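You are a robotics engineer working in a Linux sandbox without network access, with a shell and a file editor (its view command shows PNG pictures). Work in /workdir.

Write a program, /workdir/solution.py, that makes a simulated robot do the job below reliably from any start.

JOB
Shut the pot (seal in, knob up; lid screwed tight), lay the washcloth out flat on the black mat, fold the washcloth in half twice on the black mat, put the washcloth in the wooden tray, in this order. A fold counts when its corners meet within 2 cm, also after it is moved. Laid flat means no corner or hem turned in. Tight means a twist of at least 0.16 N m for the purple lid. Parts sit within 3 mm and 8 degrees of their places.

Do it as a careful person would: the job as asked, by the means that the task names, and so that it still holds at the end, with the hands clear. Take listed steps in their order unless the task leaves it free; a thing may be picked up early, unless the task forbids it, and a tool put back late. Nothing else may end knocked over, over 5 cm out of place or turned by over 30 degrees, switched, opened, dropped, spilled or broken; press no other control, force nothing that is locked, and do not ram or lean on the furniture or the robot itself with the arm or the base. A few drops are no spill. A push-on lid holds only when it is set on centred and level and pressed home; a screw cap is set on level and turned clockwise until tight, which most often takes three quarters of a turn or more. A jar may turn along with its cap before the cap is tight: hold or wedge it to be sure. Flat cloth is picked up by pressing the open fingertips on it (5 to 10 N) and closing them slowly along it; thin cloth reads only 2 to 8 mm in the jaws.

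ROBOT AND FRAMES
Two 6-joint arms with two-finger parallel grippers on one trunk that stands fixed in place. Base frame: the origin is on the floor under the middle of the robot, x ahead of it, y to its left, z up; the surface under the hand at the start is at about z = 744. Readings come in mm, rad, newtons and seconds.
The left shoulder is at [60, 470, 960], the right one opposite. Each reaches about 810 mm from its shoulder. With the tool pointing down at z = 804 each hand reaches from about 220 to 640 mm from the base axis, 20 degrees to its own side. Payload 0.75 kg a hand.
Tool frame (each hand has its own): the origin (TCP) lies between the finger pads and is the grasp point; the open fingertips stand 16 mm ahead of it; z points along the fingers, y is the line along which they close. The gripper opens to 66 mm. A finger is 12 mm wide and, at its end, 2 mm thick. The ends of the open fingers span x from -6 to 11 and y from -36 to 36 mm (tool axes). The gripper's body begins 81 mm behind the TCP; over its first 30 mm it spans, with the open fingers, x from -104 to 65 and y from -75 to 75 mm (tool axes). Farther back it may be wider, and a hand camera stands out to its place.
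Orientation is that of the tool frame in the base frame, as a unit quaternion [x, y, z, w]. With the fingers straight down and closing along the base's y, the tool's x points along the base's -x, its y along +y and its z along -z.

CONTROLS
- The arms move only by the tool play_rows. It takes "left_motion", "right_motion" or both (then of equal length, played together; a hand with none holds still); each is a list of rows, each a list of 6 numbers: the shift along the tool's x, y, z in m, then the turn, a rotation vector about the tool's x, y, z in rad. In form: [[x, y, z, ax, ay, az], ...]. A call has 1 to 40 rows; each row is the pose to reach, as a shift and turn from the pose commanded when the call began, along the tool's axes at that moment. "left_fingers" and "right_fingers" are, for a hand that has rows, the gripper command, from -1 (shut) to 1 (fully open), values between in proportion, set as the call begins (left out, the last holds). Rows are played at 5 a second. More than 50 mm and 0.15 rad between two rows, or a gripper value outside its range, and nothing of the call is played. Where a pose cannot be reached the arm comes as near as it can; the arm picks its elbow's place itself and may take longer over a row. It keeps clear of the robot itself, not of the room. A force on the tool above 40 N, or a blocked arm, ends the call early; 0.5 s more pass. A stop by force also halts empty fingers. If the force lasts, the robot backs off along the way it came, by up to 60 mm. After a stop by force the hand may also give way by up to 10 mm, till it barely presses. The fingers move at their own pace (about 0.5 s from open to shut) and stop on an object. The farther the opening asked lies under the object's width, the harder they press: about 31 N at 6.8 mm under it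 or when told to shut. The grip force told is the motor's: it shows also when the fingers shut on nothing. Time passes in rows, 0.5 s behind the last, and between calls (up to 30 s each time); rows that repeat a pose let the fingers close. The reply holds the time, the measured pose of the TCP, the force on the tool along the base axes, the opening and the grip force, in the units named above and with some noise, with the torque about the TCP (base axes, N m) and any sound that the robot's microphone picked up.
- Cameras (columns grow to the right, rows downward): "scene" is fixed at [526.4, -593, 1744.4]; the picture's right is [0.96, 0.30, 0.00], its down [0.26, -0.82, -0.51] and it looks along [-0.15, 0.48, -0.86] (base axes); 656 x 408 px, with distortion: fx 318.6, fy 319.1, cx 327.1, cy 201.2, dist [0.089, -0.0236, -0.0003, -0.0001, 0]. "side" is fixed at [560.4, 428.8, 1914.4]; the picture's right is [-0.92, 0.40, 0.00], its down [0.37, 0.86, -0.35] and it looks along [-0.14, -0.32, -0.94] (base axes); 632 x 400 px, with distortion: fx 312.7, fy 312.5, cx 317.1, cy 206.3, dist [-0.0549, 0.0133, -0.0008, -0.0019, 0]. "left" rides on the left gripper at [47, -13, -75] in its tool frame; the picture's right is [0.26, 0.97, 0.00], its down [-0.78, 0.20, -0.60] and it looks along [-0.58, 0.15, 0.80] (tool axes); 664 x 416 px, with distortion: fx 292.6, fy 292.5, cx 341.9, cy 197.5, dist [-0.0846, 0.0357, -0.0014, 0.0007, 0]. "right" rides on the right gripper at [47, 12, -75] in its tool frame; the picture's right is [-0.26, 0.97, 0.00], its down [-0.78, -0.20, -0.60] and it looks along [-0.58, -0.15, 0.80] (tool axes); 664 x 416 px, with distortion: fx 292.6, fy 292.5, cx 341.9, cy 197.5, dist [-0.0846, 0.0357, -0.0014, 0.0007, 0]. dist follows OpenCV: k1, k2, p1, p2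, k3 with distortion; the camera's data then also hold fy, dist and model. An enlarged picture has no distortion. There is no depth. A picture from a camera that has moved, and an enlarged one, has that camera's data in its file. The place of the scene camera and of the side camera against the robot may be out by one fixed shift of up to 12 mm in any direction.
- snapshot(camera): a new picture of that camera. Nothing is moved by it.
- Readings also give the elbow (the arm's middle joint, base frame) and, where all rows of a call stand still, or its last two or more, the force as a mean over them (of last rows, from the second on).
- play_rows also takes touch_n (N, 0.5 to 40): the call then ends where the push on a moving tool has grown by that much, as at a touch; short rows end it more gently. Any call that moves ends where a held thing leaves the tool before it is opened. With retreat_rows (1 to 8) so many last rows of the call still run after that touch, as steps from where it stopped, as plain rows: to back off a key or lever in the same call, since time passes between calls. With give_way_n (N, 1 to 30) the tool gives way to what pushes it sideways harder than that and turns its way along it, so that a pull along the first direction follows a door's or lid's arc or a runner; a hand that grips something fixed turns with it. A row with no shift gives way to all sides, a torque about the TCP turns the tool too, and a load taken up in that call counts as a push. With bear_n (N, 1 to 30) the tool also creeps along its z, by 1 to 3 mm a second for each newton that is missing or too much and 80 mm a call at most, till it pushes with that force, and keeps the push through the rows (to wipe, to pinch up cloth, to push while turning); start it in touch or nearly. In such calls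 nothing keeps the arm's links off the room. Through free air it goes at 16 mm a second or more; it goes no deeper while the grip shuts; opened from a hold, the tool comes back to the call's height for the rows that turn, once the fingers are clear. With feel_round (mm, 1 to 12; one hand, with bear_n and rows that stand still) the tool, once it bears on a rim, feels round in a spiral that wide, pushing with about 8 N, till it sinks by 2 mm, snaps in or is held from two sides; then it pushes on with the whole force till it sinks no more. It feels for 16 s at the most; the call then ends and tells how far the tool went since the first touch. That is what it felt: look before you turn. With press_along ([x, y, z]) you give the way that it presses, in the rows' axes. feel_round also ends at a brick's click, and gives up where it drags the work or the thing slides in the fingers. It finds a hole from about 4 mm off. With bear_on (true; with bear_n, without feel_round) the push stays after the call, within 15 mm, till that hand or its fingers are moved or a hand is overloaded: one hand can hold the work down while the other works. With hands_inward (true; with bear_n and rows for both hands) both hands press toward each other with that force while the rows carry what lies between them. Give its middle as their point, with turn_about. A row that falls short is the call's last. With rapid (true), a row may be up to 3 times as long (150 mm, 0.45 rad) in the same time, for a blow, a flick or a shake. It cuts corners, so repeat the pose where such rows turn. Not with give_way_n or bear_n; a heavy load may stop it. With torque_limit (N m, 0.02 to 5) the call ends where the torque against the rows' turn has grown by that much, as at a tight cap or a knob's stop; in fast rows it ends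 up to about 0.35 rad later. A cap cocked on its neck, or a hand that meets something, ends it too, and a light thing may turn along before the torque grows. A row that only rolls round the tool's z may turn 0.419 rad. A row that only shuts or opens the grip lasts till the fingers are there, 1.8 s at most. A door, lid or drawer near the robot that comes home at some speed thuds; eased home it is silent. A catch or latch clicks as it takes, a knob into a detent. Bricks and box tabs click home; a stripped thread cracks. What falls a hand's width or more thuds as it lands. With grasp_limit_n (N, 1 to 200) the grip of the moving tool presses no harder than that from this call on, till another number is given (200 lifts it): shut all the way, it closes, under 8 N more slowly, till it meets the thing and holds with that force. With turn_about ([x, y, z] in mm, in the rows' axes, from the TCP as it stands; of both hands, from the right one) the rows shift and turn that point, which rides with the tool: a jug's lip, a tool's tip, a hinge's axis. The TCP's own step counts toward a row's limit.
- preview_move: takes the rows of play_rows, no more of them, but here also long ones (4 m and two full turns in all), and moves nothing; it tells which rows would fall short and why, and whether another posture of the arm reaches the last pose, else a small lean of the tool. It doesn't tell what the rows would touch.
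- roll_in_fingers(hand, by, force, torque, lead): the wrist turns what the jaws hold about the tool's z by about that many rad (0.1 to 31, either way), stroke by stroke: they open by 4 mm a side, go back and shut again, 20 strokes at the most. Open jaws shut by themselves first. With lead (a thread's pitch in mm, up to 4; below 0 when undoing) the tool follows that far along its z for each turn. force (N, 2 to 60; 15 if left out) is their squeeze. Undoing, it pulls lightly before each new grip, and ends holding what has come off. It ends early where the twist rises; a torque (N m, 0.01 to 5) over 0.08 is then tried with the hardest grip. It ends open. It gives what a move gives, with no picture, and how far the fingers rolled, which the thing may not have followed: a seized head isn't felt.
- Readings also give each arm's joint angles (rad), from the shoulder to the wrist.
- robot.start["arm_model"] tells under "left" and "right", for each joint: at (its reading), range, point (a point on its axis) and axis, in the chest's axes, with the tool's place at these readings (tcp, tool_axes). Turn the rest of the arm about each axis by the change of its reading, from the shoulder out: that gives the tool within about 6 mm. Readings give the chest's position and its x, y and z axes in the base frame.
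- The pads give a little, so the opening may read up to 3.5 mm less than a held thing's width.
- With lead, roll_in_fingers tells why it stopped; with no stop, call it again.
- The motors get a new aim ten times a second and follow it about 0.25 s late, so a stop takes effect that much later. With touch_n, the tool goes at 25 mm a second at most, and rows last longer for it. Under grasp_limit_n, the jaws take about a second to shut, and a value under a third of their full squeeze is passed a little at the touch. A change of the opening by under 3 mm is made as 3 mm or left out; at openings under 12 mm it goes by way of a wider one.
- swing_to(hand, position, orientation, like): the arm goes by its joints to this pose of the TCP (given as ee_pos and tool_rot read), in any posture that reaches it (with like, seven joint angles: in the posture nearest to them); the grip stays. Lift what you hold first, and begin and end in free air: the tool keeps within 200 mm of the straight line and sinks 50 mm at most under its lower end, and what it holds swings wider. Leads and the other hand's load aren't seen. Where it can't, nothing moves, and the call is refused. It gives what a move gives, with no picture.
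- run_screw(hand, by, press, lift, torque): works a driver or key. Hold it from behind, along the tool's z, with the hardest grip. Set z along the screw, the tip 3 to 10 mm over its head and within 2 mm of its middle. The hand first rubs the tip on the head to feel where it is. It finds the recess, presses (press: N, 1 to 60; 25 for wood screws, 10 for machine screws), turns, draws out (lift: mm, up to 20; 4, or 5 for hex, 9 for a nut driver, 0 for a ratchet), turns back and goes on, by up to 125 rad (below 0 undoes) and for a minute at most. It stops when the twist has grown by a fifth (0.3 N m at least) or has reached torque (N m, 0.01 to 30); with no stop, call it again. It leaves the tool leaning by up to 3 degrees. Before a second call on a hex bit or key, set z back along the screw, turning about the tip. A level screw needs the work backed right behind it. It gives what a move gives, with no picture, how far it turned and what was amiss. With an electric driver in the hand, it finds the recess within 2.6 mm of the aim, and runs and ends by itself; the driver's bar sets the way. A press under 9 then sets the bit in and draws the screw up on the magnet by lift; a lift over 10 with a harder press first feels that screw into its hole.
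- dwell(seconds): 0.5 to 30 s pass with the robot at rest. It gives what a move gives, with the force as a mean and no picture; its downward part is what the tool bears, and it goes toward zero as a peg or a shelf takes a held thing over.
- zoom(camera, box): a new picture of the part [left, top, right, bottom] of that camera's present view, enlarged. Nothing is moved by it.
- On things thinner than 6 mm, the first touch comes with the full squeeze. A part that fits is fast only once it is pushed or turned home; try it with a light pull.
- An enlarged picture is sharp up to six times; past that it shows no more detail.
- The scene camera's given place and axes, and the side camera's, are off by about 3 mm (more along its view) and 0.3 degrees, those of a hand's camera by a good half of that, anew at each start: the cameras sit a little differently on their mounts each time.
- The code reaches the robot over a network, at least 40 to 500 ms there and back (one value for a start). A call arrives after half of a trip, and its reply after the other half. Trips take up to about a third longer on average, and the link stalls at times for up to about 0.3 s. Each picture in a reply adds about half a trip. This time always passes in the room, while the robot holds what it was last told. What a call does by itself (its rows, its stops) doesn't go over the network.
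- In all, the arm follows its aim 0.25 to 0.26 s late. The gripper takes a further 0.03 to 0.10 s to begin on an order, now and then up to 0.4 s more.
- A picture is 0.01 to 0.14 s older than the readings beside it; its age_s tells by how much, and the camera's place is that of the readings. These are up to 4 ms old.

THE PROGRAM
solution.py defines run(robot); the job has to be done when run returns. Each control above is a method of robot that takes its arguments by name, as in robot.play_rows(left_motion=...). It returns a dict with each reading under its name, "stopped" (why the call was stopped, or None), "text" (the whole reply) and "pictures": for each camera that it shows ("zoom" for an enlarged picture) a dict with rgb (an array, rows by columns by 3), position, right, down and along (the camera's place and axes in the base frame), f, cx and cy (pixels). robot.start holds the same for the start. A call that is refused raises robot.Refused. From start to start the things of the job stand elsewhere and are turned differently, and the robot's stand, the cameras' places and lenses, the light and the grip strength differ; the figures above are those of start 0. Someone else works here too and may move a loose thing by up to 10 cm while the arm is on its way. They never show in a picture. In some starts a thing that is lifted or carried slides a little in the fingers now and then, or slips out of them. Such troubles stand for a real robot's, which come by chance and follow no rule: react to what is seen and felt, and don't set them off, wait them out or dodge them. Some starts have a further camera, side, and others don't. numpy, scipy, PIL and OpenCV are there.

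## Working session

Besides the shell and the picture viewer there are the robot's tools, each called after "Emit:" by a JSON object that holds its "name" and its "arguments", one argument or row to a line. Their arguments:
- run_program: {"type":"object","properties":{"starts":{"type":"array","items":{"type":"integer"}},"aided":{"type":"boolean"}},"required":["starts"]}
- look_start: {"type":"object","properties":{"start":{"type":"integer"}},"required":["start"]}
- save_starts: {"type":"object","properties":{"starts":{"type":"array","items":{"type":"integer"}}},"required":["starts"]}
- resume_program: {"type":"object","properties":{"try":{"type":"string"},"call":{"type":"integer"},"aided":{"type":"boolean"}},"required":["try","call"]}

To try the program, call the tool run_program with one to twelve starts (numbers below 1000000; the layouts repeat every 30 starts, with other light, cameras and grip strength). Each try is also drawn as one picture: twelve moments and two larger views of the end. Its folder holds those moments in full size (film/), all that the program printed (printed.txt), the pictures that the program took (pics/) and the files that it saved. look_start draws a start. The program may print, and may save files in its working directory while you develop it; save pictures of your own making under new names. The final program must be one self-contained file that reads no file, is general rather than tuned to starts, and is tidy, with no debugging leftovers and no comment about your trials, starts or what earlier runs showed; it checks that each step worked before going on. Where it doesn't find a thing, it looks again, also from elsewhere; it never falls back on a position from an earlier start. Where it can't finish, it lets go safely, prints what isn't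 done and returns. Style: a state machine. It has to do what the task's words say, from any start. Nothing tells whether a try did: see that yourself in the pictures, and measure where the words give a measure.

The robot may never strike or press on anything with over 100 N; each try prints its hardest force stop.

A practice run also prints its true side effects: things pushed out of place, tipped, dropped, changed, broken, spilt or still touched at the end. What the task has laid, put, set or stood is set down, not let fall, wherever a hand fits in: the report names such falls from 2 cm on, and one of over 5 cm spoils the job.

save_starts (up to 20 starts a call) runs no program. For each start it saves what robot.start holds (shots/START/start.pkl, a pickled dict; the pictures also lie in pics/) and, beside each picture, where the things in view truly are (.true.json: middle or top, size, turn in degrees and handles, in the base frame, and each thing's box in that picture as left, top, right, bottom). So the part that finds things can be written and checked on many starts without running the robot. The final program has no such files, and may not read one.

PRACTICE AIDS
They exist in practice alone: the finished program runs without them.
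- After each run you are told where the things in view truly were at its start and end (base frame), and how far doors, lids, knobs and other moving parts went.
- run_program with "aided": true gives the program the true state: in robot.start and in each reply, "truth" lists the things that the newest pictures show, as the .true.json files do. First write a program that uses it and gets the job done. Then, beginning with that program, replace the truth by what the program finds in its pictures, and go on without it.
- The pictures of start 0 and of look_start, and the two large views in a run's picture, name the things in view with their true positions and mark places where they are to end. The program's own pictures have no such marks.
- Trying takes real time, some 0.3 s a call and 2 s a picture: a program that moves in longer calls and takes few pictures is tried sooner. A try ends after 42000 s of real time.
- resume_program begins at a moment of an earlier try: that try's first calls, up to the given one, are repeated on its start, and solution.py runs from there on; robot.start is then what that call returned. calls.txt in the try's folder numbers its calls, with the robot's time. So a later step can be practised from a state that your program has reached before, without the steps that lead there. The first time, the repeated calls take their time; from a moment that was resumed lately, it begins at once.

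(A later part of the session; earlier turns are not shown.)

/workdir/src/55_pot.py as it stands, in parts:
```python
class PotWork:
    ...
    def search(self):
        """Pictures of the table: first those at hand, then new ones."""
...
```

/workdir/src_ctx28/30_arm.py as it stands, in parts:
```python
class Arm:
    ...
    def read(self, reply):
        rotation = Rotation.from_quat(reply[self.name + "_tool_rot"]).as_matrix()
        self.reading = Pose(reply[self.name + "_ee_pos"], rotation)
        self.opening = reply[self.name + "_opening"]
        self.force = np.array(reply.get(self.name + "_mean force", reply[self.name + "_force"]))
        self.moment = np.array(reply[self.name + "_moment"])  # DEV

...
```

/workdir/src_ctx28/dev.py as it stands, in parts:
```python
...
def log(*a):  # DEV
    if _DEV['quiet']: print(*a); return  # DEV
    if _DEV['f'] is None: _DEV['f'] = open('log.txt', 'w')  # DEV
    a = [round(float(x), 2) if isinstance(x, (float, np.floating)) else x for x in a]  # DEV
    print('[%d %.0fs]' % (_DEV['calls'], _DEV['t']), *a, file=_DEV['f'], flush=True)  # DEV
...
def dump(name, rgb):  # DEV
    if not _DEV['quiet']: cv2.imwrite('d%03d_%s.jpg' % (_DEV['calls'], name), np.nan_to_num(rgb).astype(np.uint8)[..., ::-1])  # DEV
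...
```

Emit:
{"name": "run_program", "arguments": {
  "starts": [234,235,236,237,238,239,240,241,242,243,244,245],
  "aided": true
}}

```text
start 234: the program ran to its end; ended at 1021 s after 526 calls; force stops 0; side effects: none; picture: runs/246_start234/film.png
truly, at the start (base frame, mm): body butter pot middle [332.0, 393.0, 766.0], turned -32.0 degrees; white seal middle [302.0, 480.0, 746.0], turned 97.0 degrees; purple lid middle [416.0, 602.0, 750.0], turned 58.0 degrees; washcloth middle [567.0, 470.0, 764.0], its own corners [[575.0, 477.0, 741.0], [606.0, 374.0, 748.0], [503.0, 510.0, 741.0], [573.0, 600.0, 745.0]], 23% lying open; black mat top [490.0, 100.0, 744.0], turned -90.0 degrees; cloth tray top [522.0, -302.0, 746.0], turned -96.0 degrees
truly, at the end (base frame, mm): body butter pot middle [323.0, 395.0, 766.0], turned -39.0 degrees; white seal middle [322.0, 395.0, 792.0], turned 72.0 degrees; purple lid middle [323.0, 395.0, 793.0], turned -66.0 degrees; washcloth middle [463.0, -299.0, 750.0], its own corners [[531.0, -223.0, 749.0], [531.0, -230.0, 748.0], [536.0, -237.0, 747.0], [524.0, -226.0, 758.0]], 25% lying open; black mat top [490.0, 100.0, 744.0], turned -90.0 degrees; cloth tray top [522.0, -302.0, 746.0], turned -96.0 degrees; wooden tray middle [522.0, -302.0, 754.0], turned -96.0 degrees
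fold_twice: the corners of the strip's tail do not meet
Done.

start 235: the program ran to its end; ended at 1113 s after 538 calls; force stops 0; side effects: none; picture: runs/246_start235/film.png
truly, at the start (base frame, mm): body butter pot middle [305.0, 290.0, 766.0], turned 112.0 degrees; white seal middle [452.0, 281.0, 746.0], turned -134.0 degrees; purple lid middle [493.0, 537.0, 750.0], turned 129.0 degrees; washcloth middle [597.0, 357.0, 758.0], its own corners [[633.0, 369.0, 745.0], [647.0, 262.0, 755.0], [536.0, 333.0, 742.0], [540.0, 493.0, 742.0]], 34% lying open; black mat top [540.0, 0.0, 744.0], turned -90.0 degrees; cloth tray top [560.0, -387.0, 746.0], turned -90.0 degrees
truly, at the end (base frame, mm): body butter pot middle [332.0, 293.0, 766.0], turned 105.0 degrees; white seal middle [331.0, 293.0, 792.0], turned -149.0 degrees; purple lid middle [332.0, 293.0, 793.0], turned -25.0 degrees; washcloth middle [507.0, -390.0, 750.0], its own corners [[576.0, -324.0, 747.0], [566.0, -314.0, 760.0], [570.0, -312.0, 748.0], [576.0, -323.0, 751.0]], 26% lying open; black mat top [540.0, 0.0, 744.0], turned -90.0 degrees; cloth tray top [560.0, -389.0, 746.0], turned -90.0 degrees; wooden tray middle [560.0, -389.0, 754.0], turned -90.0 degrees
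Done.

start 236: the program ran to its end; ended at 636 s after 335 calls; force stops 1, the hardest at 43 N; side effects: none; picture: runs/246_start236/film.png
truly, at the start (base frame, mm): body butter pot middle [359.0, 287.0, 766.0], turned 99.0 degrees; white seal middle [375.0, 390.0, 746.0], turned 108.0 degrees; purple lid middle [485.0, 545.0, 750.0], turned 42.0 degrees; washcloth middle [629.0, 344.0, 766.0], its own corners [[626.0, 337.0, 741.0], [658.0, 245.0, 749.0], [556.0, 376.0, 741.0], [622.0, 486.0, 741.0]], 25% lying open; black mat top [540.0, 0.0, 744.0], turned -90.0 degrees; cloth tray top [586.0, -406.0, 746.0], turned -83.0 degrees
truly, at the end (base frame, mm): body butter pot middle [348.0, 282.0, 766.0], turned -68.0 degrees; white seal middle [349.0, 282.0, 792.0], turned -76.0 degrees; purple lid middle [348.0, 282.0, 793.0], turned 75.0 degrees; washcloth middle [534.0, -418.0, 750.0], its own corners [[580.0, -331.0, 752.0], [586.0, -339.0, 751.0], [582.0, -332.0, 756.0], [581.0, -328.0, 754.0]], 27% lying open; black mat top [540.0, 0.0, 744.0], turned -90.0 degrees; cloth tray top [586.0, -409.0, 746.0], turned -82.0 degrees; wooden tray middle [586.0, -409.0, 754.0], turned -82.0 degrees
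Done.

start 237: the program ran to its end; ended at 510 s after 310 calls; force stops 0; side effects: none; picture: runs/246_start237/film.png
truly, at the start (base frame, mm): body butter pot middle [392.0, 283.0, 766.0], turned 119.0 degrees; white seal middle [422.0, 377.0, 746.0], turned -171.0 degrees; purple lid middle [389.0, 484.0, 750.0], turned -93.0 degrees; washcloth middle [614.0, 378.0, 757.0], its own corners [[634.0, 372.0, 741.0], [620.0, 285.0, 741.0], [538.0, 445.0, 741.0], [600.0, 518.0, 747.0]], 27% lying open; black mat top [540.0, 0.0, 744.0], turned -90.0 degrees; cloth tray top [607.0, -371.0, 746.0], turned -97.0 degrees
truly, at the end (base frame, mm): body butter pot middle [337.0, 351.0, 766.0], turned 105.0 degrees; white seal middle [336.0, 352.0, 792.0], turned 168.0 degrees; purple lid middle [337.0, 351.0, 793.0], turned 144.0 degrees; washcloth middle [548.0, -367.0, 750.0], its own corners [[611.0, -291.0, 755.0], [609.0, -290.0, 750.0], [614.0, -291.0, 747.0], [620.0, -301.0, 747.0]], 26% lying open; black mat top [540.0, 0.0, 744.0], turned -90.0 degrees; cloth tray top [607.0, -373.0, 746.0], turned -97.0 degrees; wooden tray middle [607.0, -373.0, 754.0], turned -97.0 degrees
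Done.

start 238: the program ran to its end; ended at 426 s after 282 calls; force stops 0; side effects: none; picture: runs/246_start238/film.png
truly, at the start (base frame, mm): body butter pot middle [378.0, 364.0, 766.0], turned 94.0 degrees; white seal middle [335.0, 501.0, 746.0], turned -24.0 degrees; purple lid middle [431.0, 571.0, 750.0], turned 79.0 degrees; washcloth middle [556.0, 422.0, 760.0], its own corners [[582.0, 416.0, 741.0], [624.0, 332.0, 751.0], [497.0, 378.0, 743.0], [511.0, 569.0, 742.0]], 34% lying open; black mat top [490.0, 50.0, 744.0], turned -90.0 degrees; cloth tray top [531.0, -329.0, 746.0], turned -97.0 degrees; wooden tray middle [531.0, -329.0, 754.0], turned -97.0 degrees
truly, at the end (base frame, mm): body butter pot middle [374.0, 364.0, 766.0], turned 84.0 degrees; white seal middle [374.0, 364.0, 792.0], turned -62.0 degrees; purple lid middle [374.0, 364.0, 793.0], turned -78.0 degrees; washcloth middle [472.0, -317.0, 750.0], its own corners [[539.0, -244.0, 750.0], [538.0, -245.0, 749.0], [544.0, -253.0, 747.0], [542.0, -245.0, 756.0]], 26% lying open; black mat top [490.0, 50.0, 744.0], turned -90.0 degrees; cloth tray top [531.0, -329.0, 746.0], turned -97.0 degrees; wooden tray middle [531.0, -329.0, 754.0], turned -97.0 degrees
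Done.

start 239: the program ran to its end; ended at 530 s after 286 calls; force stops 0; side effects: none; picture: runs/246_start239/film.png
truly, at the start (base frame, mm): body butter pot middle [348.0, 278.0, 766.0], turned -176.0 degrees; white seal middle [407.0, 524.0, 746.0], turned 71.0 degrees; purple lid middle [315.0, 374.0, 750.0], turned -179.0 degrees; washcloth middle [579.0, 399.0, 757.0], its own corners [[626.0, 402.0, 742.0], [637.0, 322.0, 741.0], [527.0, 400.0, 741.0], [527.0, 555.0, 743.0]], 34% lying open; black mat top [490.0, 0.0, 744.0], turned -90.0 degrees; cloth tray top [499.0, -372.0, 746.0], turned -86.0 degrees
truly, at the end (base frame, mm): body butter pot middle [342.0, 279.0, 766.0], turned 173.0 degrees; white seal middle [341.0, 279.0, 792.0], turned 17.0 degrees; purple lid middle [342.0, 279.0, 793.0], turned 73.0 degrees; washcloth middle [445.0, -374.0, 750.0], its own corners [[507.0, -301.0, 747.0], [504.0, -297.0, 747.0], [510.0, -297.0, 749.0], [512.0, -296.0, 752.0]], 26% lying open; black mat top [490.0, 0.0, 744.0], turned -90.0 degrees; cloth tray top [499.0, -373.0, 746.0], turned -86.0 degrees; wooden tray middle [499.0, -373.0, 754.0], turned -86.0 degrees
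Done.

start 240: the program ran to its end; ended at 432 s after 279 calls; force stops 0; side effects: none; picture: runs/246_start240/film.png
truly, at the start (base frame, mm): body butter pot middle [329.0, 371.0, 766.0], turned -95.0 degrees; white seal middle [411.0, 619.0, 746.0], turned 43.0 degrees; purple lid middle [316.0, 464.0, 750.0], turned -130.0 degrees; washcloth middle [558.0, 479.0, 757.0], its own corners [[566.0, 471.0, 741.0], [602.0, 387.0, 741.0], [498.0, 544.0, 741.0], [534.0, 623.0, 746.0]], 30% lying open; black mat top [490.0, 50.0, 744.0], turned -90.0 degrees; cloth tray top [495.0, -364.0, 746.0], turned -90.0 degrees
truly, at the end (base frame, mm): body butter pot middle [322.0, 371.0, 766.0], turned -110.0 degrees; white seal middle [321.0, 372.0, 792.0], turned 86.0 degrees; purple lid middle [322.0, 371.0, 793.0], turned 125.0 degrees; washcloth middle [440.0, -363.0, 750.0], its own corners [[502.0, -289.0, 751.0], [505.0, -295.0, 747.0], [504.0, -287.0, 757.0], [501.0, -282.0, 752.0]], 26% lying open; black mat top [490.0, 50.0, 744.0], turned -90.0 degrees; cloth tray top [495.0, -364.0, 746.0], turned -90.0 degrees; wooden tray middle [495.0, -364.0, 754.0], turned -90.0 degrees
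Done.

start 241: the program ran to its end; ended at 482 s after 316 calls; force stops 0; side effects: none; picture: runs/246_start241/film.png
truly, at the start (base frame, mm): body butter pot middle [446.0, 289.0, 766.0], turned -64.0 degrees; white seal middle [361.0, 307.0, 746.0], turned -175.0 degrees; purple lid middle [412.0, 507.0, 750.0], turned -92.0 degrees; washcloth middle [627.0, 368.0, 763.0], its own corners [[663.0, 378.0, 741.0], [699.0, 279.0, 749.0], [511.0, 372.0, 741.0], [567.0, 476.0, 741.0]], 26% lying open; black mat top [540.0, 0.0, 744.0], turned -90.0 degrees; cloth tray top [532.0, -413.0, 746.0], turned -75.0 degrees
truly, at the end (base frame, mm): body butter pot middle [435.0, 289.0, 766.0], turned -78.0 degrees; white seal middle [434.0, 289.0, 792.0], turned 174.0 degrees; purple lid middle [435.0, 289.0, 793.0], turned 136.0 degrees; washcloth middle [554.0, -416.0, 750.0], its own corners [[595.0, -324.0, 751.0], [597.0, -328.0, 750.0], [599.0, -330.0, 748.0], [596.0, -325.0, 752.0]], 26% lying open; black mat top [540.0, 0.0, 744.0], turned -90.0 degrees; cloth tray top [534.0, -417.0, 746.0], turned -75.0 degrees; wooden tray middle [534.0, -417.0, 754.0], turned -75.0 degrees
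Done.

start 242: the program ran to its end; ended at 2618 s after 1334 calls; force stops 0; side effects: washcloth is still touched; picture: runs/246_start242/film.png
truly, at the start (base frame, mm): body butter pot middle [318.0, 627.0, 766.0], turned -85.0 degrees; white seal middle [351.0, 351.0, 746.0], turned 7.0 degrees; purple lid middle [325.0, 470.0, 750.0], turned 90.0 degrees; washcloth middle [563.0, 427.0, 763.0], its own corners [[599.0, 435.0, 748.0], [598.0, 323.0, 752.0], [485.0, 410.0, 744.0], [493.0, 538.0, 746.0]], 24% lying open; black mat top [490.0, 50.0, 744.0], turned -90.0 degrees; cloth tray top [509.0, -323.0, 746.0], turned -94.0 degrees; wooden tray middle [509.0, -323.0, 754.0], turned -94.0 degrees
truly, at the end (base frame, mm): body butter pot middle [314.0, 574.0, 766.0], turned -104.0 degrees; white seal middle [313.0, 574.0, 792.0], turned -12.0 degrees; purple lid middle [314.0, 574.0, 793.0], turned -6.0 degrees; washcloth middle [557.0, 61.0, 750.0], its own corners [[436.0, 87.0, 753.0], [612.0, -123.0, 759.0], [442.0, 51.0, 752.0], [626.0, 236.0, 746.0]], 47% lying open; black mat top [490.0, 50.0, 744.0], turned -90.0 degrees; cloth tray top [509.0, -323.0, 746.0], turned -94.0 degrees; wooden tray middle [509.0, -323.0, 754.0], turned -94.0 degrees
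fold_twice: the corners of the strip's tail do not meet
fold_twice: the corners of the strip's tail do not meet
stretch: the cloth slipped or the hand was stopped
fold_twice: the corners of the strip's tail do not meet

start 243: the program ran to its end; ended at 522 s after 275 calls; force stops 0; side effects: none; picture: runs/246_start243/film.png
truly, at the start (base frame, mm): body butter pot middle [446.0, 355.0, 766.0], turned 69.0 degrees; white seal middle [415.0, 537.0, 746.0], turned -52.0 degrees; purple lid middle [506.0, 480.0, 751.0], turned 1.0 degrees; washcloth middle [615.0, 383.0, 757.0], its own corners [[627.0, 353.0, 745.0], [673.0, 286.0, 741.0], [543.0, 415.0, 745.0], [616.0, 528.0, 743.0]], 33% lying open; black mat top [590.0, 0.0, 744.0], turned -90.0 degrees; cloth tray top [541.0, -382.0, 746.0], turned -90.0 degrees
truly, at the end (base frame, mm): body butter pot middle [391.0, 401.0, 766.0], turned 50.0 degrees; white seal middle [390.0, 402.0, 792.0], turned -93.0 degrees; purple lid middle [391.0, 401.0, 793.0], turned -137.0 degrees; washcloth middle [519.0, -386.0, 750.0], its own corners [[576.0, -308.0, 750.0], [581.0, -316.0, 747.0], [584.0, -311.0, 753.0], [582.0, -305.0, 751.0]], 26% lying open; black mat top [590.0, 0.0, 744.0], turned -90.0 degrees; cloth tray top [541.0, -384.0, 746.0], turned -90.0 degrees; wooden tray middle [541.0, -384.0, 754.0], turned -90.0 degrees
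Done.

start 244: the program ran to its end; ended at 618 s after 310 calls; force stops 0; side effects: none; picture: runs/246_start244/film.png
truly, at the start (base frame, mm): body butter pot middle [427.0, 305.0, 766.0], turned -95.0 degrees; white seal middle [426.0, 435.0, 746.0], turned -159.0 degrees; purple lid middle [394.0, 519.0, 750.0], turned 163.0 degrees; washcloth middle [620.0, 347.0, 768.0], its own corners [[623.0, 352.0, 741.0], [646.0, 258.0, 741.0], [559.0, 393.0, 741.0], [629.0, 464.0, 743.0]], 22% lying open; black mat top [540.0, 0.0, 744.0], turned -90.0 degrees; cloth tray top [533.0, -401.0, 746.0], turned -90.0 degrees
truly, at the end (base frame, mm): body butter pot middle [418.0, 305.0, 766.0], turned -110.0 degrees; white seal middle [418.0, 306.0, 792.0], turned 167.0 degrees; purple lid middle [418.0, 305.0, 793.0], turned -9.0 degrees; washcloth middle [471.0, -398.0, 750.0], its own corners [[533.0, -322.0, 747.0], [521.0, -316.0, 761.0], [522.0, -315.0, 750.0], [528.0, -317.0, 752.0]], 26% lying open; black mat top [540.0, 0.0, 744.0], turned -90.0 degrees; cloth tray top [533.0, -403.0, 746.0], turned -90.0 degrees; wooden tray middle [533.0, -403.0, 754.0], turned -90.0 degrees
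Done.

start 245: the program ran to its end; ended at 572 s after 349 calls; force stops 0; side effects: none; picture: runs/246_start245/film.png
truly, at the start (base frame, mm): body butter pot middle [383.0, 323.0, 766.0], turned -111.0 degrees; white seal middle [490.0, 378.0, 746.0], turned 61.0 degrees; purple lid middle [498.0, 569.0, 750.0], turned 11.0 degrees; washcloth middle [660.0, 394.0, 758.0], its own corners [[692.0, 398.0, 742.0], [716.0, 312.0, 741.0], [614.0, 452.0, 741.0], [624.0, 522.0, 741.0]], 30% lying open; black mat top [590.0, 50.0, 744.0], turned -90.0 degrees; cloth tray top [661.0, -351.0, 746.0], turned -107.0 degrees
truly, at the end (base frame, mm): body butter pot middle [371.0, 325.0, 766.0], turned -130.0 degrees; white seal middle [370.0, 325.0, 792.0], turned 23.0 degrees; purple lid middle [371.0, 325.0, 793.0], turned -155.0 degrees; washcloth middle [605.0, -337.0, 750.0], its own corners [[687.0, -290.0, 747.0], [685.0, -279.0, 753.0], [685.0, -277.0, 752.0], [688.0, -288.0, 749.0]], 26% lying open; black mat top [590.0, 50.0, 744.0], turned -90.0 degrees; cloth tray top [660.0, -352.0, 746.0], turned -107.0 degrees
stretch: the cloth slipped or the hand was stopped
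Done.
```

```bash
cd /workdir; for d in runs/246_*; do echo $d $(grep -h "REL fold2\|REL stowed" $d/log.txt | sed 's/.*REL \([a-z0-9]*\).*ALL \([0-9.]*\).*/\1 \2/' | tr '\n' ' ') lays $(grep -c "STATE lay" $d/log.txt); done; grep -h "stopped:" runs/246_start236/log.txt | cut -c1-220; grep -h "STATE\|sheet\|TROUBLE\|notch" runs/246_start242/log.txt | grep -v "judge_cloth" | sed 's/sheet \[[^]]*\]//; s/fill.*share/share/; s/off plan.*notch/notch/' | cut -c1-130 | tail -n +12
```

```text
runs/246_start234 fold2 14.3 stowed 19.6 lays 2
runs/246_start235 fold2 17.9 stowed 19.2 lays 5
runs/246_start236 fold2 10.8 stowed 12.4 lays 1
runs/246_start237 fold2 13.7 stowed 15.8 lays 1
runs/246_start238 fold2 12.7 stowed 12.2 lays 1
runs/246_start239 fold2 13.4 stowed 9.5 lays 1
runs/246_start240 fold2 15.0 stowed 14.5 lays 1
runs/246_start241 fold2 9.7 stowed 7.8 lays 1
runs/246_start242 lays 14
runs/246_start243 fold2 17.5 stowed 11.7 lays 1
runs/246_start244 fold2 17.6 stowed 19.4 lays 1
runs/246_start245 fold2 8.6 stowed 14.1 lays 1
[104 188s]    stopped: stopped in row 36 (left hand): the force on the tool passed its limit at 43 N (the readings are from after the stop); the commanded pose is now the measured one
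[119 223s]    stopped: stopped in row 19 (left hand): the torque grew by the amount asked; the commanded pose is now the measured one
[156 233s]  sides [195.6 101.9 167.7  88.6] share 0.207 flaws [47. 18. 55. 29.] turn -38.31
[156 233s] STATE trail 1
[171 275s] STATE stretch 1
[204 330s] STATE lay 1
[214 352s]  sides [292.5 294.6 206.8 296.9] share 0.853 flaws [ 8. 15. -0.  9.] turn -11.77
[214 352s] STATE trail 2
[229 390s] STATE stretch 2
[253 432s] STATE lay 2
[264 462s]  sides [297.6 272.9 222.  270.9] share 0.846 flaws [12. 21.  3. 26.] turn -7.27
[264 462s] STATE trail 3
[279 500s] STATE stretch 3
[312 558s] STATE lay 3
[322 582s]  sides [296.3 291.8 294.8 289.5] share 0.959 flaws [ 8. 15.  8. 19.] turn -6.05
[322 582s] STATE groom 1
[343 630s]  sides [290.7 292.8 285.8 274.2] share 0.940 flaws [ 7. -3.  8. 15.] turn -6.88
[343 630s] STATE groom 2
[364 684s]  sides [290.7 296.2 267.9 290. ] share 0.921 flaws [ 6. -1.  3. 19.] turn -7.72
[372 694s] STATE lay 4
[382 716s]  sides [296.1 295.5 296.4 291.4] share 0.977 flaws [ 8.  7.  4. 15.] turn -0.23
[382 716s] STATE groom 3
[395 745s]  sides [294.6 294.8 288.6 286.9] share 0.963 flaws [ 6.  6.  4. 12.] turn -0.12
[395 745s] STATE fold_once 1
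[416 778s]  sides [147.7 297.  145.9 295.8] share 0.488 flaws [5. 6. 6. 3.] turn -0.69
[417 778s] STATE fold_twice 1
[450 832s] TAIL notch [-12.1  17.9] at [449.8  64.7]
[454 834s] TAIL notch [-9.9 14.6] at [448.8  66.3]
[454 834s] TROUBLE fold_twice the corners of the strip's tail do not meet
[459 840s] STATE find_cloth 2
[466 850s]  sides [140.3 124.  149.2 158.2] share 0.260 flaws [-7.  3.  8. 19.] turn 15.7
[466 850s] STATE trail 4
[481 889s] STATE stretch 4
[514 942s] STATE lay 5
[525 973s]  sides [294.8 294.9 291.4 273.4] share 0.955 flaws [-2.  8. -5. 23.] turn -1.21
[525 973s] STATE groom 4
[542 1019s]  sides [292.7 294.7 275.  280.2] share 0.915 flaws [-3.  8. -4.  7.] turn -3.14
[542 1019s] STATE groom 5
[551 1034s]  sides [285.3 298.7 292.4 271. ] share 0.919 flaws [-10.   9.   1.  13.] turn -5.33
[559 1044s] STATE lay 6
[569 1067s]  sides [296.8 297.2 296.9 284.1] share 0.982 flaws [-3.  6.  2. 22.] turn 1.88
[569 1067s] STATE groom 6
[582 1096s]  sides [293.6 297.4 295.  280.5] share 0.963 flaws [-5.  6.  3. 13.] turn 1.51
[582 1096s] STATE groom 7
[595 1125s]  sides [294.5 297.  293.7 282.2] share 0.959 flaws [-6.  6.  2. 10.] turn 1.38
[595 1125s] STATE fold_once 2
[616 1158s]  sides [145.9 295.  142.2 298.7] share 0.494 flaws [ 2.  5.  8. 10.] turn -0.64
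[617 1158s] STATE fold_twice 2
[650 1214s] TAIL notch [-12.3  12. ] at [449.8  74.7]
[654 1216s] TAIL notch [-11.8  12.2] at [450.1  74.8]
[654 1216s] TROUBLE fold_twice the corners of the strip's tail do not meet
[659 1224s] STATE find_cloth 3
[666 1234s]  sides [125.9 128.8 148.6 163.8] share 0.259 flaws [27.  4.  1. 10.] turn 10.58
[666 1234s] STATE trail 5
[684 1274s] STATE find_cloth 4
[691 1283s]  sides [163.6 132.3 147.4 144.9] share 0.261 flaws [ 6. 25.  7.  2.] turn -33.69
[691 1283s] STATE trail 6
[706 1321s] STATE stretch 5
[748 1384s] STATE lay 7
[758 1407s]  sides [296.7 283.5 285.5 273.2] share 0.943 flaws [-2.  8. -1. 47.] turn -2.08
[758 1407s] STATE groom 8
[787 1481s]  sides [292.6 290.9 288.6 277.9] share 0.944 flaws [-2.  3. -2. 28.] turn -3.26
[787 1481s] STATE groom 9
[804 1520s]  sides [289.2 290.7 280.  258.4] share 0.910 flaws [-6.  4. -2. 14.] turn -3.3
[812 1530s] STATE lay 8
[822 1552s]  sides [296.6 284.4 294.8 277.2] share 0.953 flaws [-4. 13. -3. 25.] turn 0.0
[822 1552s] STATE groom 10
[851 1624s]  sides [278.3 294.3 290.3 279.1] share 0.944 flaws [-9. 19. -1. 24.] turn 0.0
[851 1624s] STATE groom 11
[880 1691s]  sides [295.8 297.3 289.6 277.9] share 0.965 flaws [-5. 10. -2. 22.] turn 0.64
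[888 1701s] STATE lay 9
[898 1723s]  sides [292.9 291.2 294.6 281. ] share 0.968 flaws [-3. 10.  0. 24.] turn 0.0
[898 1723s] STATE groom 12
[911 1752s]  sides [292.2 291.2 288.1 278.4] share 0.955 flaws [-2. 11. -0. 21.] turn -0.7
[911 1752s] STATE groom 13
[932 1801s]  sides [284.6 294.  288.9 279.9] share 0.941 flaws [-12.   3.  -1.  24.] turn -0.21
[932 1801s] STATE trail 7
[947 1839s] STATE stretch 6
[958 1860s] TROUBLE stretch the cloth slipped or the hand was stopped
[967 1875s] STATE find_cloth 5
[974 1883s]  sides [255.9  90.8 213.8 138.6] share 0.343 flaws [-1. 14. -5. 22.] turn -29.27
[974 1883s] STATE trail 8
[989 1921s] STATE stretch 7
[1022 1975s] STATE lay 10
[1032 1998s]  sides [296.  284.2 294.9 270.5] share 0.958 flaws [ 1.  6. -1. 44.] turn -1.04
[1032 1998s] STATE groom 14
[1057 2066s]  sides [292.9 291.3 281.7 278.5] share 0.933 flaws [-5.  4. -5. 24.] turn -0.96
[1057 2066s] STATE groom 15
[1078 2122s]  sides [289.9 290.7 290.7 278.3] share 0.938 flaws [-8.  4. -1. 22.] turn -2.49
[1086 2132s] STATE lay 11
[1096 2154s]  sides [295.7 292.5 294.7 280.9] share 0.964 flaws [ 4.  5.  0. 21.] turn -1.42
[1096 2154s] STATE groom 16
[1109 2182s]  sides [292.2 292.4 289.  283.8] share 0.949 flaws [ 1.  4.  1. 21.] turn -1.59
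[1109 2182s] STATE groom 17
[1122 2211s]  sides [293.5 291.9 289.2 280.1] share 0.945 flaws [ 3.  4.  0. 21.] turn -1.59
[1130 2221s] STATE lay 12
[1140 2243s]  sides [296.  298.7 291.6 282.4] share 0.972 flaws [ 4.  5.  6. 22.] turn -1.17
[1140 2243s] STATE groom 18
[1153 2275s]  sides [290.  298.7 289.8 285.6] share 0.961 flaws [ 8.  4.  5. 22.] turn -0.63
[1153 2275s] STATE groom 19
[1166 2304s]  sides [293.4 298.2 286.8 281.9] share 0.949 flaws [ 1.  5.  5. 18.] turn -1.28
[1166 2304s] STATE trail 9
[1181 2341s] STATE stretch 8
[1205 2388s] STATE lay 13
[1215 2411s]  sides [292.5 297.5 297.1 292.6] share 0.985 flaws [12.  5.  4.  2.] turn 0.42
[1215 2411s] STATE fold_once 3
[1236 2444s]  sides [143.7 295.6 147.7 297.7] share 0.488 flaws [13.  6.  8.  5.] turn -0.78
[1237 2444s] STATE fold_twice 3
[1270 2498s] TAIL notch [-14.1  11.9] at [438.9  68.7]
[1274 2500s] TAIL notch [-14.1  11.8] at [438.6  69.3]
[1274 2500s] TROUBLE fold_twice the corners of the strip's tail do not meet
[1279 2512s] STATE find_cloth 6
[1286 2521s]  sides [134.6 128.9 147.8 161.3] share 0.262 flaws [ 7. -0. -2. 25.] turn 16.39
[1286 2521s] STATE trail 10
[1301 2560s] STATE stretch 9
[1334 2618s] STATE lay 14
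```

```bash
cd /workdir && cat > tools/f3.py <<'E'
import glob,re,sys,pickle,numpy as np
num=lambda s: np.array([float(x) for x in s.split()])
F=lambda v:','.join('%3.0f'%x for x in v)
A=np.array([[np.cos(.25),np.sin(.25),0],[-np.sin(.25),np.cos(.25),0],[0,0,1]])
def parse(l): return {k:np.array(eval(x),float) for k,x in re.findall(r' (BR|BL|TR-BR|TL-BL|BL-BR) (\[[^]]*\])',l)}
out=[]
for r in sys.argv[1:]:
  for f in sorted(glob.glob('runs/%s_*/log.txt'%r)):
    L=open(f).read().split('\n'); nm=f[5:-8].replace('start',''); D=None
    for i,l in enumerate(L):
        m=re.search(r'\[(\d+) .*REL (\w+) ',l)
        if m and m[2]=='start': D=dict(name=nm,n=int(m[1])-1); out.append(D)
        if D is None: continue
        if 'STATE find_cloth' in l: D=None; continue
        if m: D[m[2]]=parse(l)
        m=re.search(r'shut left (\S+) off \[(.*?)\]',l)
        if m: D['L']=np.r_[float(m[1]),num(m[2])]
        m=re.search(r'shut right (\S+) moved \[(.*?)\]',l)
        if m and 'pinched' not in D: D['R']=np.r_[float(m[1]),num(m[2])]
        m=re.search(r'close look left .* err \[(.*?)\]',l)
        if m and 'pinched' not in D: D['err']=num(m[1])
        m=re.search(r'carried (left|right) \S+ \[(.*?)\] off \[(.*?)\]',l)
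        if m and 'pinched' in D and 'hang' not in D: D['h'+m[1][0]]=num(m[2])
        if 'notch' in l: D['notch']=num(re.search(r'notch \[(.*?)\]',l)[1])
out=[D for D in out if 'tail' in D]
pickle.dump(out,open('viz/f3.pkl','wb'))
for D in sorted(out,key=lambda D:D['tail']['TR-BR']@[-1,1,0]):
    print(D['name'].ljust(8),'%4d'%D['n'],'st T',F(D['start']['TR-BR'][:2]),'L',F(D['start']['TL-BL'][:2]),'| stag',F(D['staggered']['TL-BL'][:2]),'| pin T',F(D['pinched']['TR-BR'][:2]),'L',F(D['pinched']['TL-BL']),'| hang',F(D['hang']['TR-BR']),'| tail',F(D['tail']['TR-BR'][:2]),'| op %.1f %.1f'%(D['L'][0],D['R'][0]),'|',F(D['hang']['BL']-D['hl']),'|',F(D['hl']-D['hr']))
E
python3 tools/f3.py 243 246 234
```

```text
234_166   133 st T  -5, -1 L  -3, -2 | stag  -7, 17 | pin T  -3, -2 L  -1,  4,  4 | hang   2, 17,  6 | tail   3, -1 | op 2.7 2.7 |  22,  9,  7 | 103, 28, 20
243_227   235 st T  -3, -2 L  -1,  3 | stag  -5, 19 | pin T  -2, -4 L  -2,  7,  9 | hang  -1, 18,  9 | tail  -2, -3 | op 2.5 2.1 |  18,  8,  8 | 105, 31, 16
246_235   449 st T  -2, -2 L   3,  0 | stag  -1, 17 | pin T   0,  0 L   0,  2, -1 | hang  -3, 28,  1 | tail   1,  0 | op 2.6 2.1 |  11,  6,  9 | 108, 27, 19
243_225   262 st T  -4,  4 L  -2,  2 | stag  -5, 19 | pin T  -4,  2 L   0,  2,  2 | hang  -9, 21,  9 | tail  -3, -3 | op 2.7 2.3 |  21, 12,  7 |  98, 26, 17
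246_241   231 st T  -2, -2 L  -5,  0 | stag  -9, 17 | pin T  -2, -1 L  -2,  4,  4 | hang   4,  1,  2 | tail   0,  0 | op 3.4 2.5 |  15,  7, 16 | 107, 30, 18
243_223   240 st T  -3,  1 L  -2,  4 | stag  -5, 20 | pin T  -3, -1 L  -3,  2,  4 | hang   6,  2,  3 | tail   0,  1 | op 2.7 2.3 |  20, 11,  7 |  99, 24, 14
243_228   234 st T  -4,  1 L   0, 11 | stag  -3, 27 | pin T  -2,  0 L   1, 11, -7 | hang -12, 17,  1 | tail  -2, -1 | op 2.6 2.0 |  22,  6, 13 | 100, 30, 19
234_172   685 st T -18, 23 L  -1, -1 | stag  -4, 16 | pin T -18, 20 L   3,  0, -2 | hang -19,-10, 17 | tail -16,-15 | op 2.6 2.3 |   8,  8, 14 | 104, 28, 17
243_229   210 st T  -6,  0 L  -2,  1 | stag  -6, 20 | pin T  -3, -2 L  -2,  4,  1 | hang  -8, 10,  0 | tail  -4, -2 | op 2.8 2.5 |  10,  8, 15 | 100, 22, 12
246_245   260 st T   0,  1 L  -1,  1 | stag  -6, 18 | pin T   2,  2 L  -1,  2,  2 | hang  -1, 14,  4 | tail  -1,  1 | op 2.2 2.2 |  15,  6,  7 | 101, 29, 22
243_231   229 st T -26, 26 L  -1, 10 | stag  -5, 25 | pin T -27, 25 L  -2,  5,  4 | hang -21,-14, 17 | tail -20,-17 | op 2.7 2.5 |   8,  6, 11 | 107, 24, 18
243_232   266 st T  -2,  0 L   8, 14 | stag   6, 28 | pin T  -1,  0 L   0,  4,  1 | hang -11, 19,  2 | tail  -2,  1 | op 2.4 2.6 |  15,  7, 12 | 102, 31, 23
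246_240   194 st T  -2, -3 L  -2, -4 | stag -10, 17 | pin T   0, -5 L  -2,  2, -1 | hang   2, 12, -1 | tail  -1,  2 | op 2.7 2.3 |   8,  9, 21 | 108, 30, 16
234_165   113 st T  -3, -2 L  -3, -1 | stag -11, 21 | pin T  -2, -3 L  -1,  2,  2 | hang   4,  7, -3 | tail  -1,  3 | op 2.7 2.0 |  21, 10,  7 | 106, 26, 16
234_170   107 st T   3, -4 L  -5, -2 | stag  -9,  8 | pin T   5, -5 L  -1,  1, -3 | hang   3, 21, -5 | tail   1,  5 | op 2.4 1.9 |  14, 10, 16 | 104, 24, 20
243_230   199 st T  -5,  0 L  -7, -2 | stag -11, 17 | pin T  -3, -1 L  -1,  0, -3 | hang  -5,  9, -1 | tail  -4,  2 | op 2.4 2.1 |  13, 10, 16 | 103, 23, 15
234_173   370 st T   2, -4 L  -5, -2 | stag  -8,  9 | pin T   2, -4 L   4, -1, -6 | hang -13, 26, -8 | tail  -7, -1 | op 2.7 3.0 |  14,  8, 16 | 107, 28, 16
234_175   157 st T   0, -2 L  -1,  3 | stag  -8, 24 | pin T   2, -3 L  -1,  3,  0 | hang  -3, 20, -2 | tail  -3,  3 | op 2.7 2.1 |  23, 13, 10 | 101, 26, 19
234_191   549 st T  -5, -2 L   2,  2 | stag  -2, 20 | pin T  -3, -4 L   4,  4,  0 | hang  -9,  4, -1 | tail  -3,  3 | op 2.5 2.6 |   9,  6, 13 | 104, 33, 18
246_239   201 st T  -2, -2 L  -3, -2 | stag -10, 13 | pin T  -2, -3 L  -4,  0, -3 | hang   1,  8, -1 | tail  -4,  4 | op 2.3 2.6 |  18,  7, 14 | 107, 25, 16
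246_244   225 st T  -2, -4 L  -3,  2 | stag  -7, 17 | pin T   0, -5 L  -3,  4,  0 | hang -10, 20, -5 | tail  -4,  4 | op 2.9 2.6 |  17,  8, 16 | 102, 26, 23
246_236   250 st T  -5, -5 L   0, -1 | stag  -5, 14 | pin T  -3, -7 L   1,  3, -1 | hang  -2,  4, -7 | tail  -4,  5 | op 2.6 2.9 |  11,  6, 13 | 100, 25, 25
243_224   237 st T  -3, -7 L  -2,  2 | stag  -4, 12 | pin T  -1, -9 L   2,  3, -4 | hang  -7, 15,-10 | tail  -2,  9 | op 2.6 3.3 |  15,  8, 16 | 103, 28, 18
246_234   441 st T  -2,  4 L  -3,  5 | stag  -8, 22 | pin T  -2,  1 L   0,  2, -5 | hang  -5,  2, -3 | tail  -8,  3 | op 2.6 2.2 |  18,  9, 17 | 103, 26, 17
234_171   107 st T   0, -6 L  -4, -4 | stag -11, 12 | pin T   1, -7 L   1,  0, -7 | hang  -5, 22,-10 | tail  -6,  5 | op 2.5 2.5 |   9, 10, 22 | 108, 26, 18
246_237   225 st T  -2, -1 L  -5, -3 | stag -12, 20 | pin T  -1, -2 L  -1,  0, -4 | hang -15, 19,-10 | tail  -8,  6 | op 2.5 2.0 |   8,  7, 14 | 108, 20, 23
246_238   197 st T  -3, -3 L  -3, -1 | stag  -7, 16 | pin T  -1, -3 L  -2,  2, -3 | hang -12, 11, -6 | tail  -9,  5 | op 2.2 2.0 |   9, 10, 20 | 106, 32, 17
234_168   565 st T  -2, -1 L  -2,  3 | stag  -5, 20 | pin T  -1, -3 L  -1,  0, -4 | hang -15, 23, -1 | tail  -9,  5 | op 2.3 2.1 |  15,  7, 11 | 100, 23, 18
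234_174   151 st T  -5, -7 L  -3, -6 | stag  -9,  9 | pin T  -4, -8 L  -2, -1, -4 | hang  -6, 11, -6 | tail  -7,  7 | op 2.4 2.0 |  15, 12, 17 | 106, 24, 18
246_243   190 st T  -2, -1 L  -3,  1 | stag  -7, 14 | pin T   1, -2 L   1,  2, -1 | hang  -1, 17, -4 | tail  -7,  8 | op 2.5 2.3 |  12, 13, 21 | 107, 28, 18
234_167   107 st T  -3, -2 L  -2, -2 | stag  -7, 11 | pin T  -3, -4 L   5,  1, -5 | hang -17, 19, -6 | tail  -9,  6 | op 2.7 2.7 |   8, 10, 23 | 109, 29, 20
234_169   444 st T   3, -5 L   1, -1 | stag  -4, 16 | pin T   3, -7 L   0,  3, -5 | hang  -3,  6,-11 | tail  -8,  7 | op 2.6 2.6 |  21, 11, 10 |  96, 26, 23
243_233   539 st T   1,  0 L  -3,  5 | stag  -6, 19 | pin T   2, -1 L   1,  1, -1 | hang -15, 10, -4 | tail -12,  4 | op 2.3 2.1 |  18,  6,  7 | 109, 29, 11
234_191   192 st T  -5, -1 L  -5, -2 | stag -11, 10 | pin T  -5, -2 L  -1, -1, -5 | hang  -9, 22, -9 | tail  -9,  7 | op 2.5 4.1 |  11,  9, 16 | 109, 23, 21
243_222   669 st T   2, -9 L  -2,  3 | stag  -7, 17 | pin T   6,-10 L   2,  2,  0 | hang   3, 31,-12 | tail   7, 24 | op 2.4 4.2 |   4,  6, 15 | 105, 28, 11
246_242   418 st T   2, -9 L  -2,  1 | stag  -5, 13 | pin T   4,-10 L  -1,  0, -3 | hang  -2, 23,-10 | tail  -7, 10 | op 2.5 1.8 |  15, 12, 18 | 100, 24, 17
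243_226   367 st T  -6, -1 L  10, 10 | stag   9, 18 | pin T  -8, -5 L  14,  7,  6 | hang  -9, -7, -5 | tail -14,  6 | op 2.8 2.0 |   8,  2,  1 | 102, 28, 16
246_242   618 st T  -1, -7 L  -3, -1 | stag  -8, 14 | pin T   1, -9 L  -1,  0, -5 | hang -12, 30,-14 | tail -11, 11 | op 3.0 2.3 |   5, 10, 24 | 109, 27, 19
246_242  1238 st T  -1, -3 L  -2,  3 | stag  -6, 22 | pin T   0, -4 L   1,  0, -3 | hang  -9,  7, -7 | tail -14, 10 | op 2.5 2.3 |  12, 10, 16 |  98, 26, 19
234_169   271 st T  -3, -3 L  -1,  2 | stag  -3, 14 | pin T  -3, -4 L   4,  4, -1 | hang   2,  5, -9 | tail -14, 10 | op 2.6 2.6 |  14,  6, 11 | 106, 25, 19
246_234   274 st T  -7, -2 L  -1,  5 | stag  -1,  5 | pin T  -7, -4 L   1,  0, -7 | hang -13,  8, -8 | tail -18,  7 | op 2.6 2.2 |  13, 10, 21 | 105, 25, 16
234_168   360 st T  -2,-10 L  -5,-16 | stag -13, -6 | pin T  -2,-11 L   3, -3, -6 | hang   6, 10,-17 | tail  -7, 19 | op 2.3 2.1 |   5, 15, 29 | 106, 26, 21
234_191   419 st T  -5,  1 L   4, 14 | stag   1, 25 | pin T  -3, -1 L  -4,  6,  2 | hang  -6,  5,  4 | tail -13, 14 | op 2.8 2.2 |  19,  3,  6 |  96, 27, 17
234_172   421 st T -20,-11 L  -1, -9 | stag  -9,  6 | pin T -13,-10 L   1, -3,-10 | hang   5, -6,-13 | tail -11, 19 | op 2.3 2.3 |   7, 10, 23 | 108, 23, 20
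234_175   479 st T  -1,  0 L  11, 13 | stag   4, 18 | pin T  -6, -6 L  15,  4,  6 | hang -25,  9,-15 | tail -26,  9 | op 2.7 2.1 |   4,  6,  9 | 103, 26, 17
```

```bash
cd /workdir && grep -h -B1 "sheet" runs/246_start242/log.txt | grep -A1 "cloth \[" | grep -v "^--" | sed 's/sheet.*flaws/flaws/; s/turn.*//; s/top.*//' | paste - - | awk '/open 0.9|open 1/' | sed 's/\t\[[0-9]* [0-9]*s\]//' | cut -c1-170; python3 - <<'E'
import cv2,numpy as np,glob
ims=[]
for n in (322,382,525,569,758,822,1032,1096):
    im=cv2.imread('/workdir/runs/246_start242/d%03d_view.jpg'%n); w=im.shape[1]//3
    ims.append(cv2.resize(im[:,w:2*w],(330,330)))
cv2.imwrite('/workdir/viz/a.png',np.vstack([np.hstack(ims[:4]),np.hstack(ims[4:])]))
E
```

```text
[322 582s] cloth [[637, 145, 1], [598, -131, 10], [312, -106, 1], [352, 171, 23]] open 0.98  flaws [ 8. 15.  8. 19.] 
[343 630s] cloth [[635, 143, 1], [590, -136, 10], [312, -105, 1], [347, 177, 7]] open 0.96  flaws [ 7. -3.  8. 15.] 
[364 684s] cloth [[635, 145, 1], [576, -134, 12], [307, -113, 1], [347, 174, 12]] open 0.94  flaws [ 6. -1.  3. 19.] 
[382 716s] cloth [[630, 166, 1], [620, -120, 9], [329, -124, 4], [338, 166, 17]] open 0.99  flaws [ 8.  7.  4. 15.] 
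[395 745s] cloth [[630, 166, 1], [613, -125, 10], [329, -124, 4], [338, 166, 17]] open 0.98  flaws [ 6.  6.  4. 12.] 
[525 973s] cloth [[317, -134, 1], [336, 154, 11], [627, 147, 8], [603, -139, 17]] open 0.98  flaws [-2.  8. -5. 23.] 
[542 1019s] cloth [[317, -134, 1], [336, 154, 11], [625, 150, 7], [589, -137, 9]] open 0.94  flaws [-3.  8. -4.  7.] 
[551 1034s] cloth [[301, -136, 1], [336, 153, 11], [618, 140, 6], [589, -139, 10]] open 0.95  flaws [-10.   9.   1.  13.] 
[569 1067s] cloth [[342, -128, 1], [338, 164, 8], [630, 176, 5], [632, -117, 17]] open 1.0  flaws [-3.  6.  2. 22.] 
[582 1096s] cloth [[342, -128, 1], [338, 164, 8], [628, 175, 6], [632, -115, 11]] open 0.98  flaws [-5.  6.  3. 13.] 
[595 1125s] cloth [[342, -128, 1], [338, 164, 8], [628, 175, 6], [630, -116, 10]] open 0.98  flaws [-6.  6.  2. 10.] 
[758 1407s] cloth [[323, -126, 2], [339, 153, 9], [629, 145, 9], [599, -124, 21]] open 0.96  flaws [-2.  8. -1. 47.] 
[787 1481s] cloth [[320, -137, 3], [338, 154, 8], [627, 147, 6], [596, -132, 20]] open 0.96  flaws [-2.  3. -2. 28.] 
[804 1520s] cloth [[320, -137, 3], [338, 154, 8], [627, 149, 5], [596, -134, 14]] open 0.93  flaws [-6.  4. -2. 14.] 
[822 1552s] cloth [[333, -128, 3], [345, 155, 12], [635, 167, 6], [620, -118, 19]] open 0.98  flaws [-4. 13. -3. 25.] 
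[851 1624s] cloth [[333, -128, 2], [349, 155, 10], [630, 170, 5], [619, -118, 18]] open 0.97  flaws [-9. 19. -1. 24.] 
[880 1691s] cloth [[332, -127, 2], [334, 164, 12], [624, 173, 6], [616, -118, 16]] open 0.99  flaws [-5. 10. -2. 22.] 
[898 1723s] cloth [[331, -126, 2], [340, 160, 16], [630, 168, 6], [618, -121, 19]] open 0.98  flaws [-3. 10.  0. 24.] 
[911 1752s] cloth [[331, -126, 2], [340, 160, 16], [630, 165, 6], [612, -125, 16]] open 0.97  flaws [-2. 11. -0. 21.] 
[932 1801s] cloth [[331, -127, 3], [338, 167, 11], [623, 168, 6], [616, -117, 18]] open 0.95  flaws [-12.   3.  -1.  24.] 
[1032 1998s] cloth [[336, -131, 6], [342, 156, 9], [635, 150, 5], [608, -119, 22]] open 0.98  flaws [ 1.  6. -1. 44.] 
[1057 2066s] cloth [[336, -135, 4], [342, 160, 9], [633, 153, 7], [605, -122, 17]] open 0.96  flaws [-5.  4. -5. 24.] 
[1078 2122s] cloth [[327, -134, 3], [342, 159, 9], [630, 155, 6], [608, -123, 17]] open 0.96  flaws [-8.  4. -1. 22.] 
[1096 2154s] cloth [[327, -122, 2], [338, 167, 11], [632, 167, 1], [614, -116, 16]] open 0.99  flaws [ 4.  5.  0. 21.] 
[1109 2182s] cloth [[327, -122, 2], [338, 167, 11], [630, 162, 1], [610, -120, 15]] open 0.98  flaws [ 1.  4.  1. 21.] 
[1140 2243s] cloth [[337, -123, 2], [343, 168, 12], [639, 166, 1], [623, -117, 16]] open 1.0  flaws [ 4.  5.  6. 22.] 
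[1153 2275s] cloth [[337, -123, 2], [343, 168, 12], [634, 159, 1], [621, -119, 15]] open 0.98  flaws [ 8.  4.  5. 22.] 
[1166 2304s] cloth [[337, -123, 2], [343, 168, 12], [636, 160, 1], [618, -120, 15]] open 0.98  flaws [ 1.  5.  5. 18.] 
[1215 2411s] cloth [[637, -117, 1], [632, 170, 1], [340, 167, 10], [342, -125, 5]] open 0.99  flaws [12.  5.  4.  2.] 
```

View /workdir/viz/a.png

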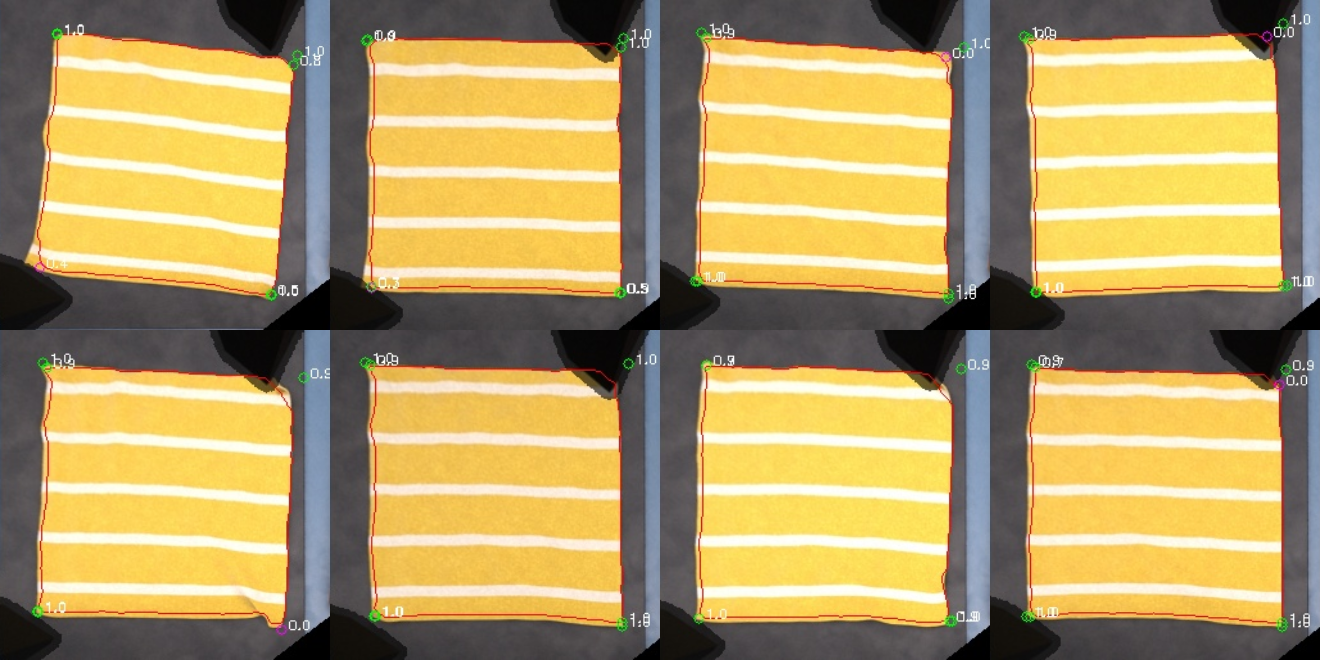

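```bash
cd /workdir && cat tools/ft5.py; cat tools/looks.py | head -30
```

```text
import pickle,numpy as np,re,sys,glob
R=pickle.load(open('/workdir/viz/ft.pkl','rb')); by={}
for r in R: by.setdefault(r['name'],[]).append(r['f']['gB']+r['f']['w8']/2)
F=lambda v:'x' if v is None else ','.join('%2.0f'%x for x in v)
H=[];Sx=[]
for d in sorted(sum((glob.glob('runs/%s_*'%a) for a in sys.argv[1:]),[])):
    nm=d[5:].replace('start',''); prev=st=''; cur=None; n=0
    for l in open(d+'/log.txt'):
        m=re.match(r'\[(\d+) (\d+)s\] (.*)',l)
        if not m: continue
        x=m[3]
        if x.startswith('STATE'):
            prev,st=st,x.split()[1]
            if st=='lay': n+=1; cur=dict(name=nm+'@'+m[1],n=n,before=last,looks=[]); (Sx if prev=='stretch' else H).append(cur)
        if x.startswith('sheet'):
            last=(float(re.search(r'share (\S+)',x)[1]),by.get(nm+'@'+m[1]),m[1])
            if st in('lay','groom'): cur['looks'].append(last)
ok=lambda c:c is not None and max(c[0],c[3])<12.5 and max(c[1],c[2])<15
for h in sorted(H,key=lambda h:h['before'][0]):
    if h['looks']: print(h['name'].ljust(13),h['n'],h['before'][0],F(h['before'][1]).ljust(12),'->',h['looks'][-1][0],F(h['looks'][-1][1]),'OK'*any(ok(l[1]) for l in h['looks']))
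for lo,hi in((1,1),(2,3),(4,30)):
    S=[s for s in Sx if lo<=s['n']<=hi and s['looks']]
    print('S',lo,hi,len(S),'x',sum(s['looks'][-1][1] is None for s in S),'ok',sum(any(ok(l[1]) for l in s['looks']) for s in S))
print(' '.join('%s@%s:%.2f'%(s['name'].split('@')[0],s['looks'][0][2],s['looks'][0][0]) for s in Sx if s['looks'] and s['looks'][-1][1] is None))
# index of all 'sheet' looks: pictures (file + meta) and truth -> viz/looks.pkl
import glob,pickle,re,os,sys,numpy as np
out=[]
for d in sorted(sum((glob.glob('/workdir/runs/%s_*'%a) for a in sys.argv[1:]),[])):
    if not os.path.exists(d+'/pics.pkl'): continue
    try: P=pickle.load(open(d+'/pics.pkl','rb'))
    except Exception as e: print(d,e); continue
    fs=sorted((f for f in glob.glob(d+'/pics/*.png') if '/000_' not in f),key=lambda f:int(os.path.basename(f).split('_')[0]))
    if len(fs)!=len(P): print(d,len(fs),len(P))
    for f,n in zip(fs,sorted(P)): P[n]['file']=f; P[n]['rgb']=None
    state=''; L=open(d+'/log.txt').read().split('\n'); off=np.zeros(3)
    for i,l in enumerate(L):
        m=re.match(r'\[(\d+) (\d+)s\] (.*)',l)
        if not m: continue
        n,x=int(m[1]),m[3]
        if x.startswith('mat ['): off=np.array(re.search(r'off \[(.*?)\]',x)[1].split(),float)
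        if x.startswith('STATE'): state=x.split()[1]
        if x.startswith('sheet') and n in P and 'washcloth' in P[n]['truth']:
            ps=[P[n]]
            while n-len(ps) in P and len(ps)<3 and P[n-len(ps)]['camera']!='scene': ps.insert(0,P[n-len(ps)])
            if any('file' not in p for p in ps): continue
            t=P[n]['truth']['washcloth']
            nxt=[y.split()[3] for y in L[i+1:i+40] if 'STATE' in y and 'judge' not in y][:1]
            out.append(dict(name=os.path.basename(d).replace('start','')+'@%d'%n,state=state,next=(nxt or [''])[0],mid=np.array(re.match(r'sheet \[(.*?)\]',x)[1].split(),float),
               ps=[{k:v for k,v in p.items() if k!='truth'} for p in ps],c=np.array(t['own_corners'])+off-[0,0,744],open=t['lies_open'],top=t['top_z']-744))
pickle.dump(out,open('/workdir/viz/looks.pkl','wb'))
from collections import Counter
print(len(out),Counter(o['state'] for o in out))
```

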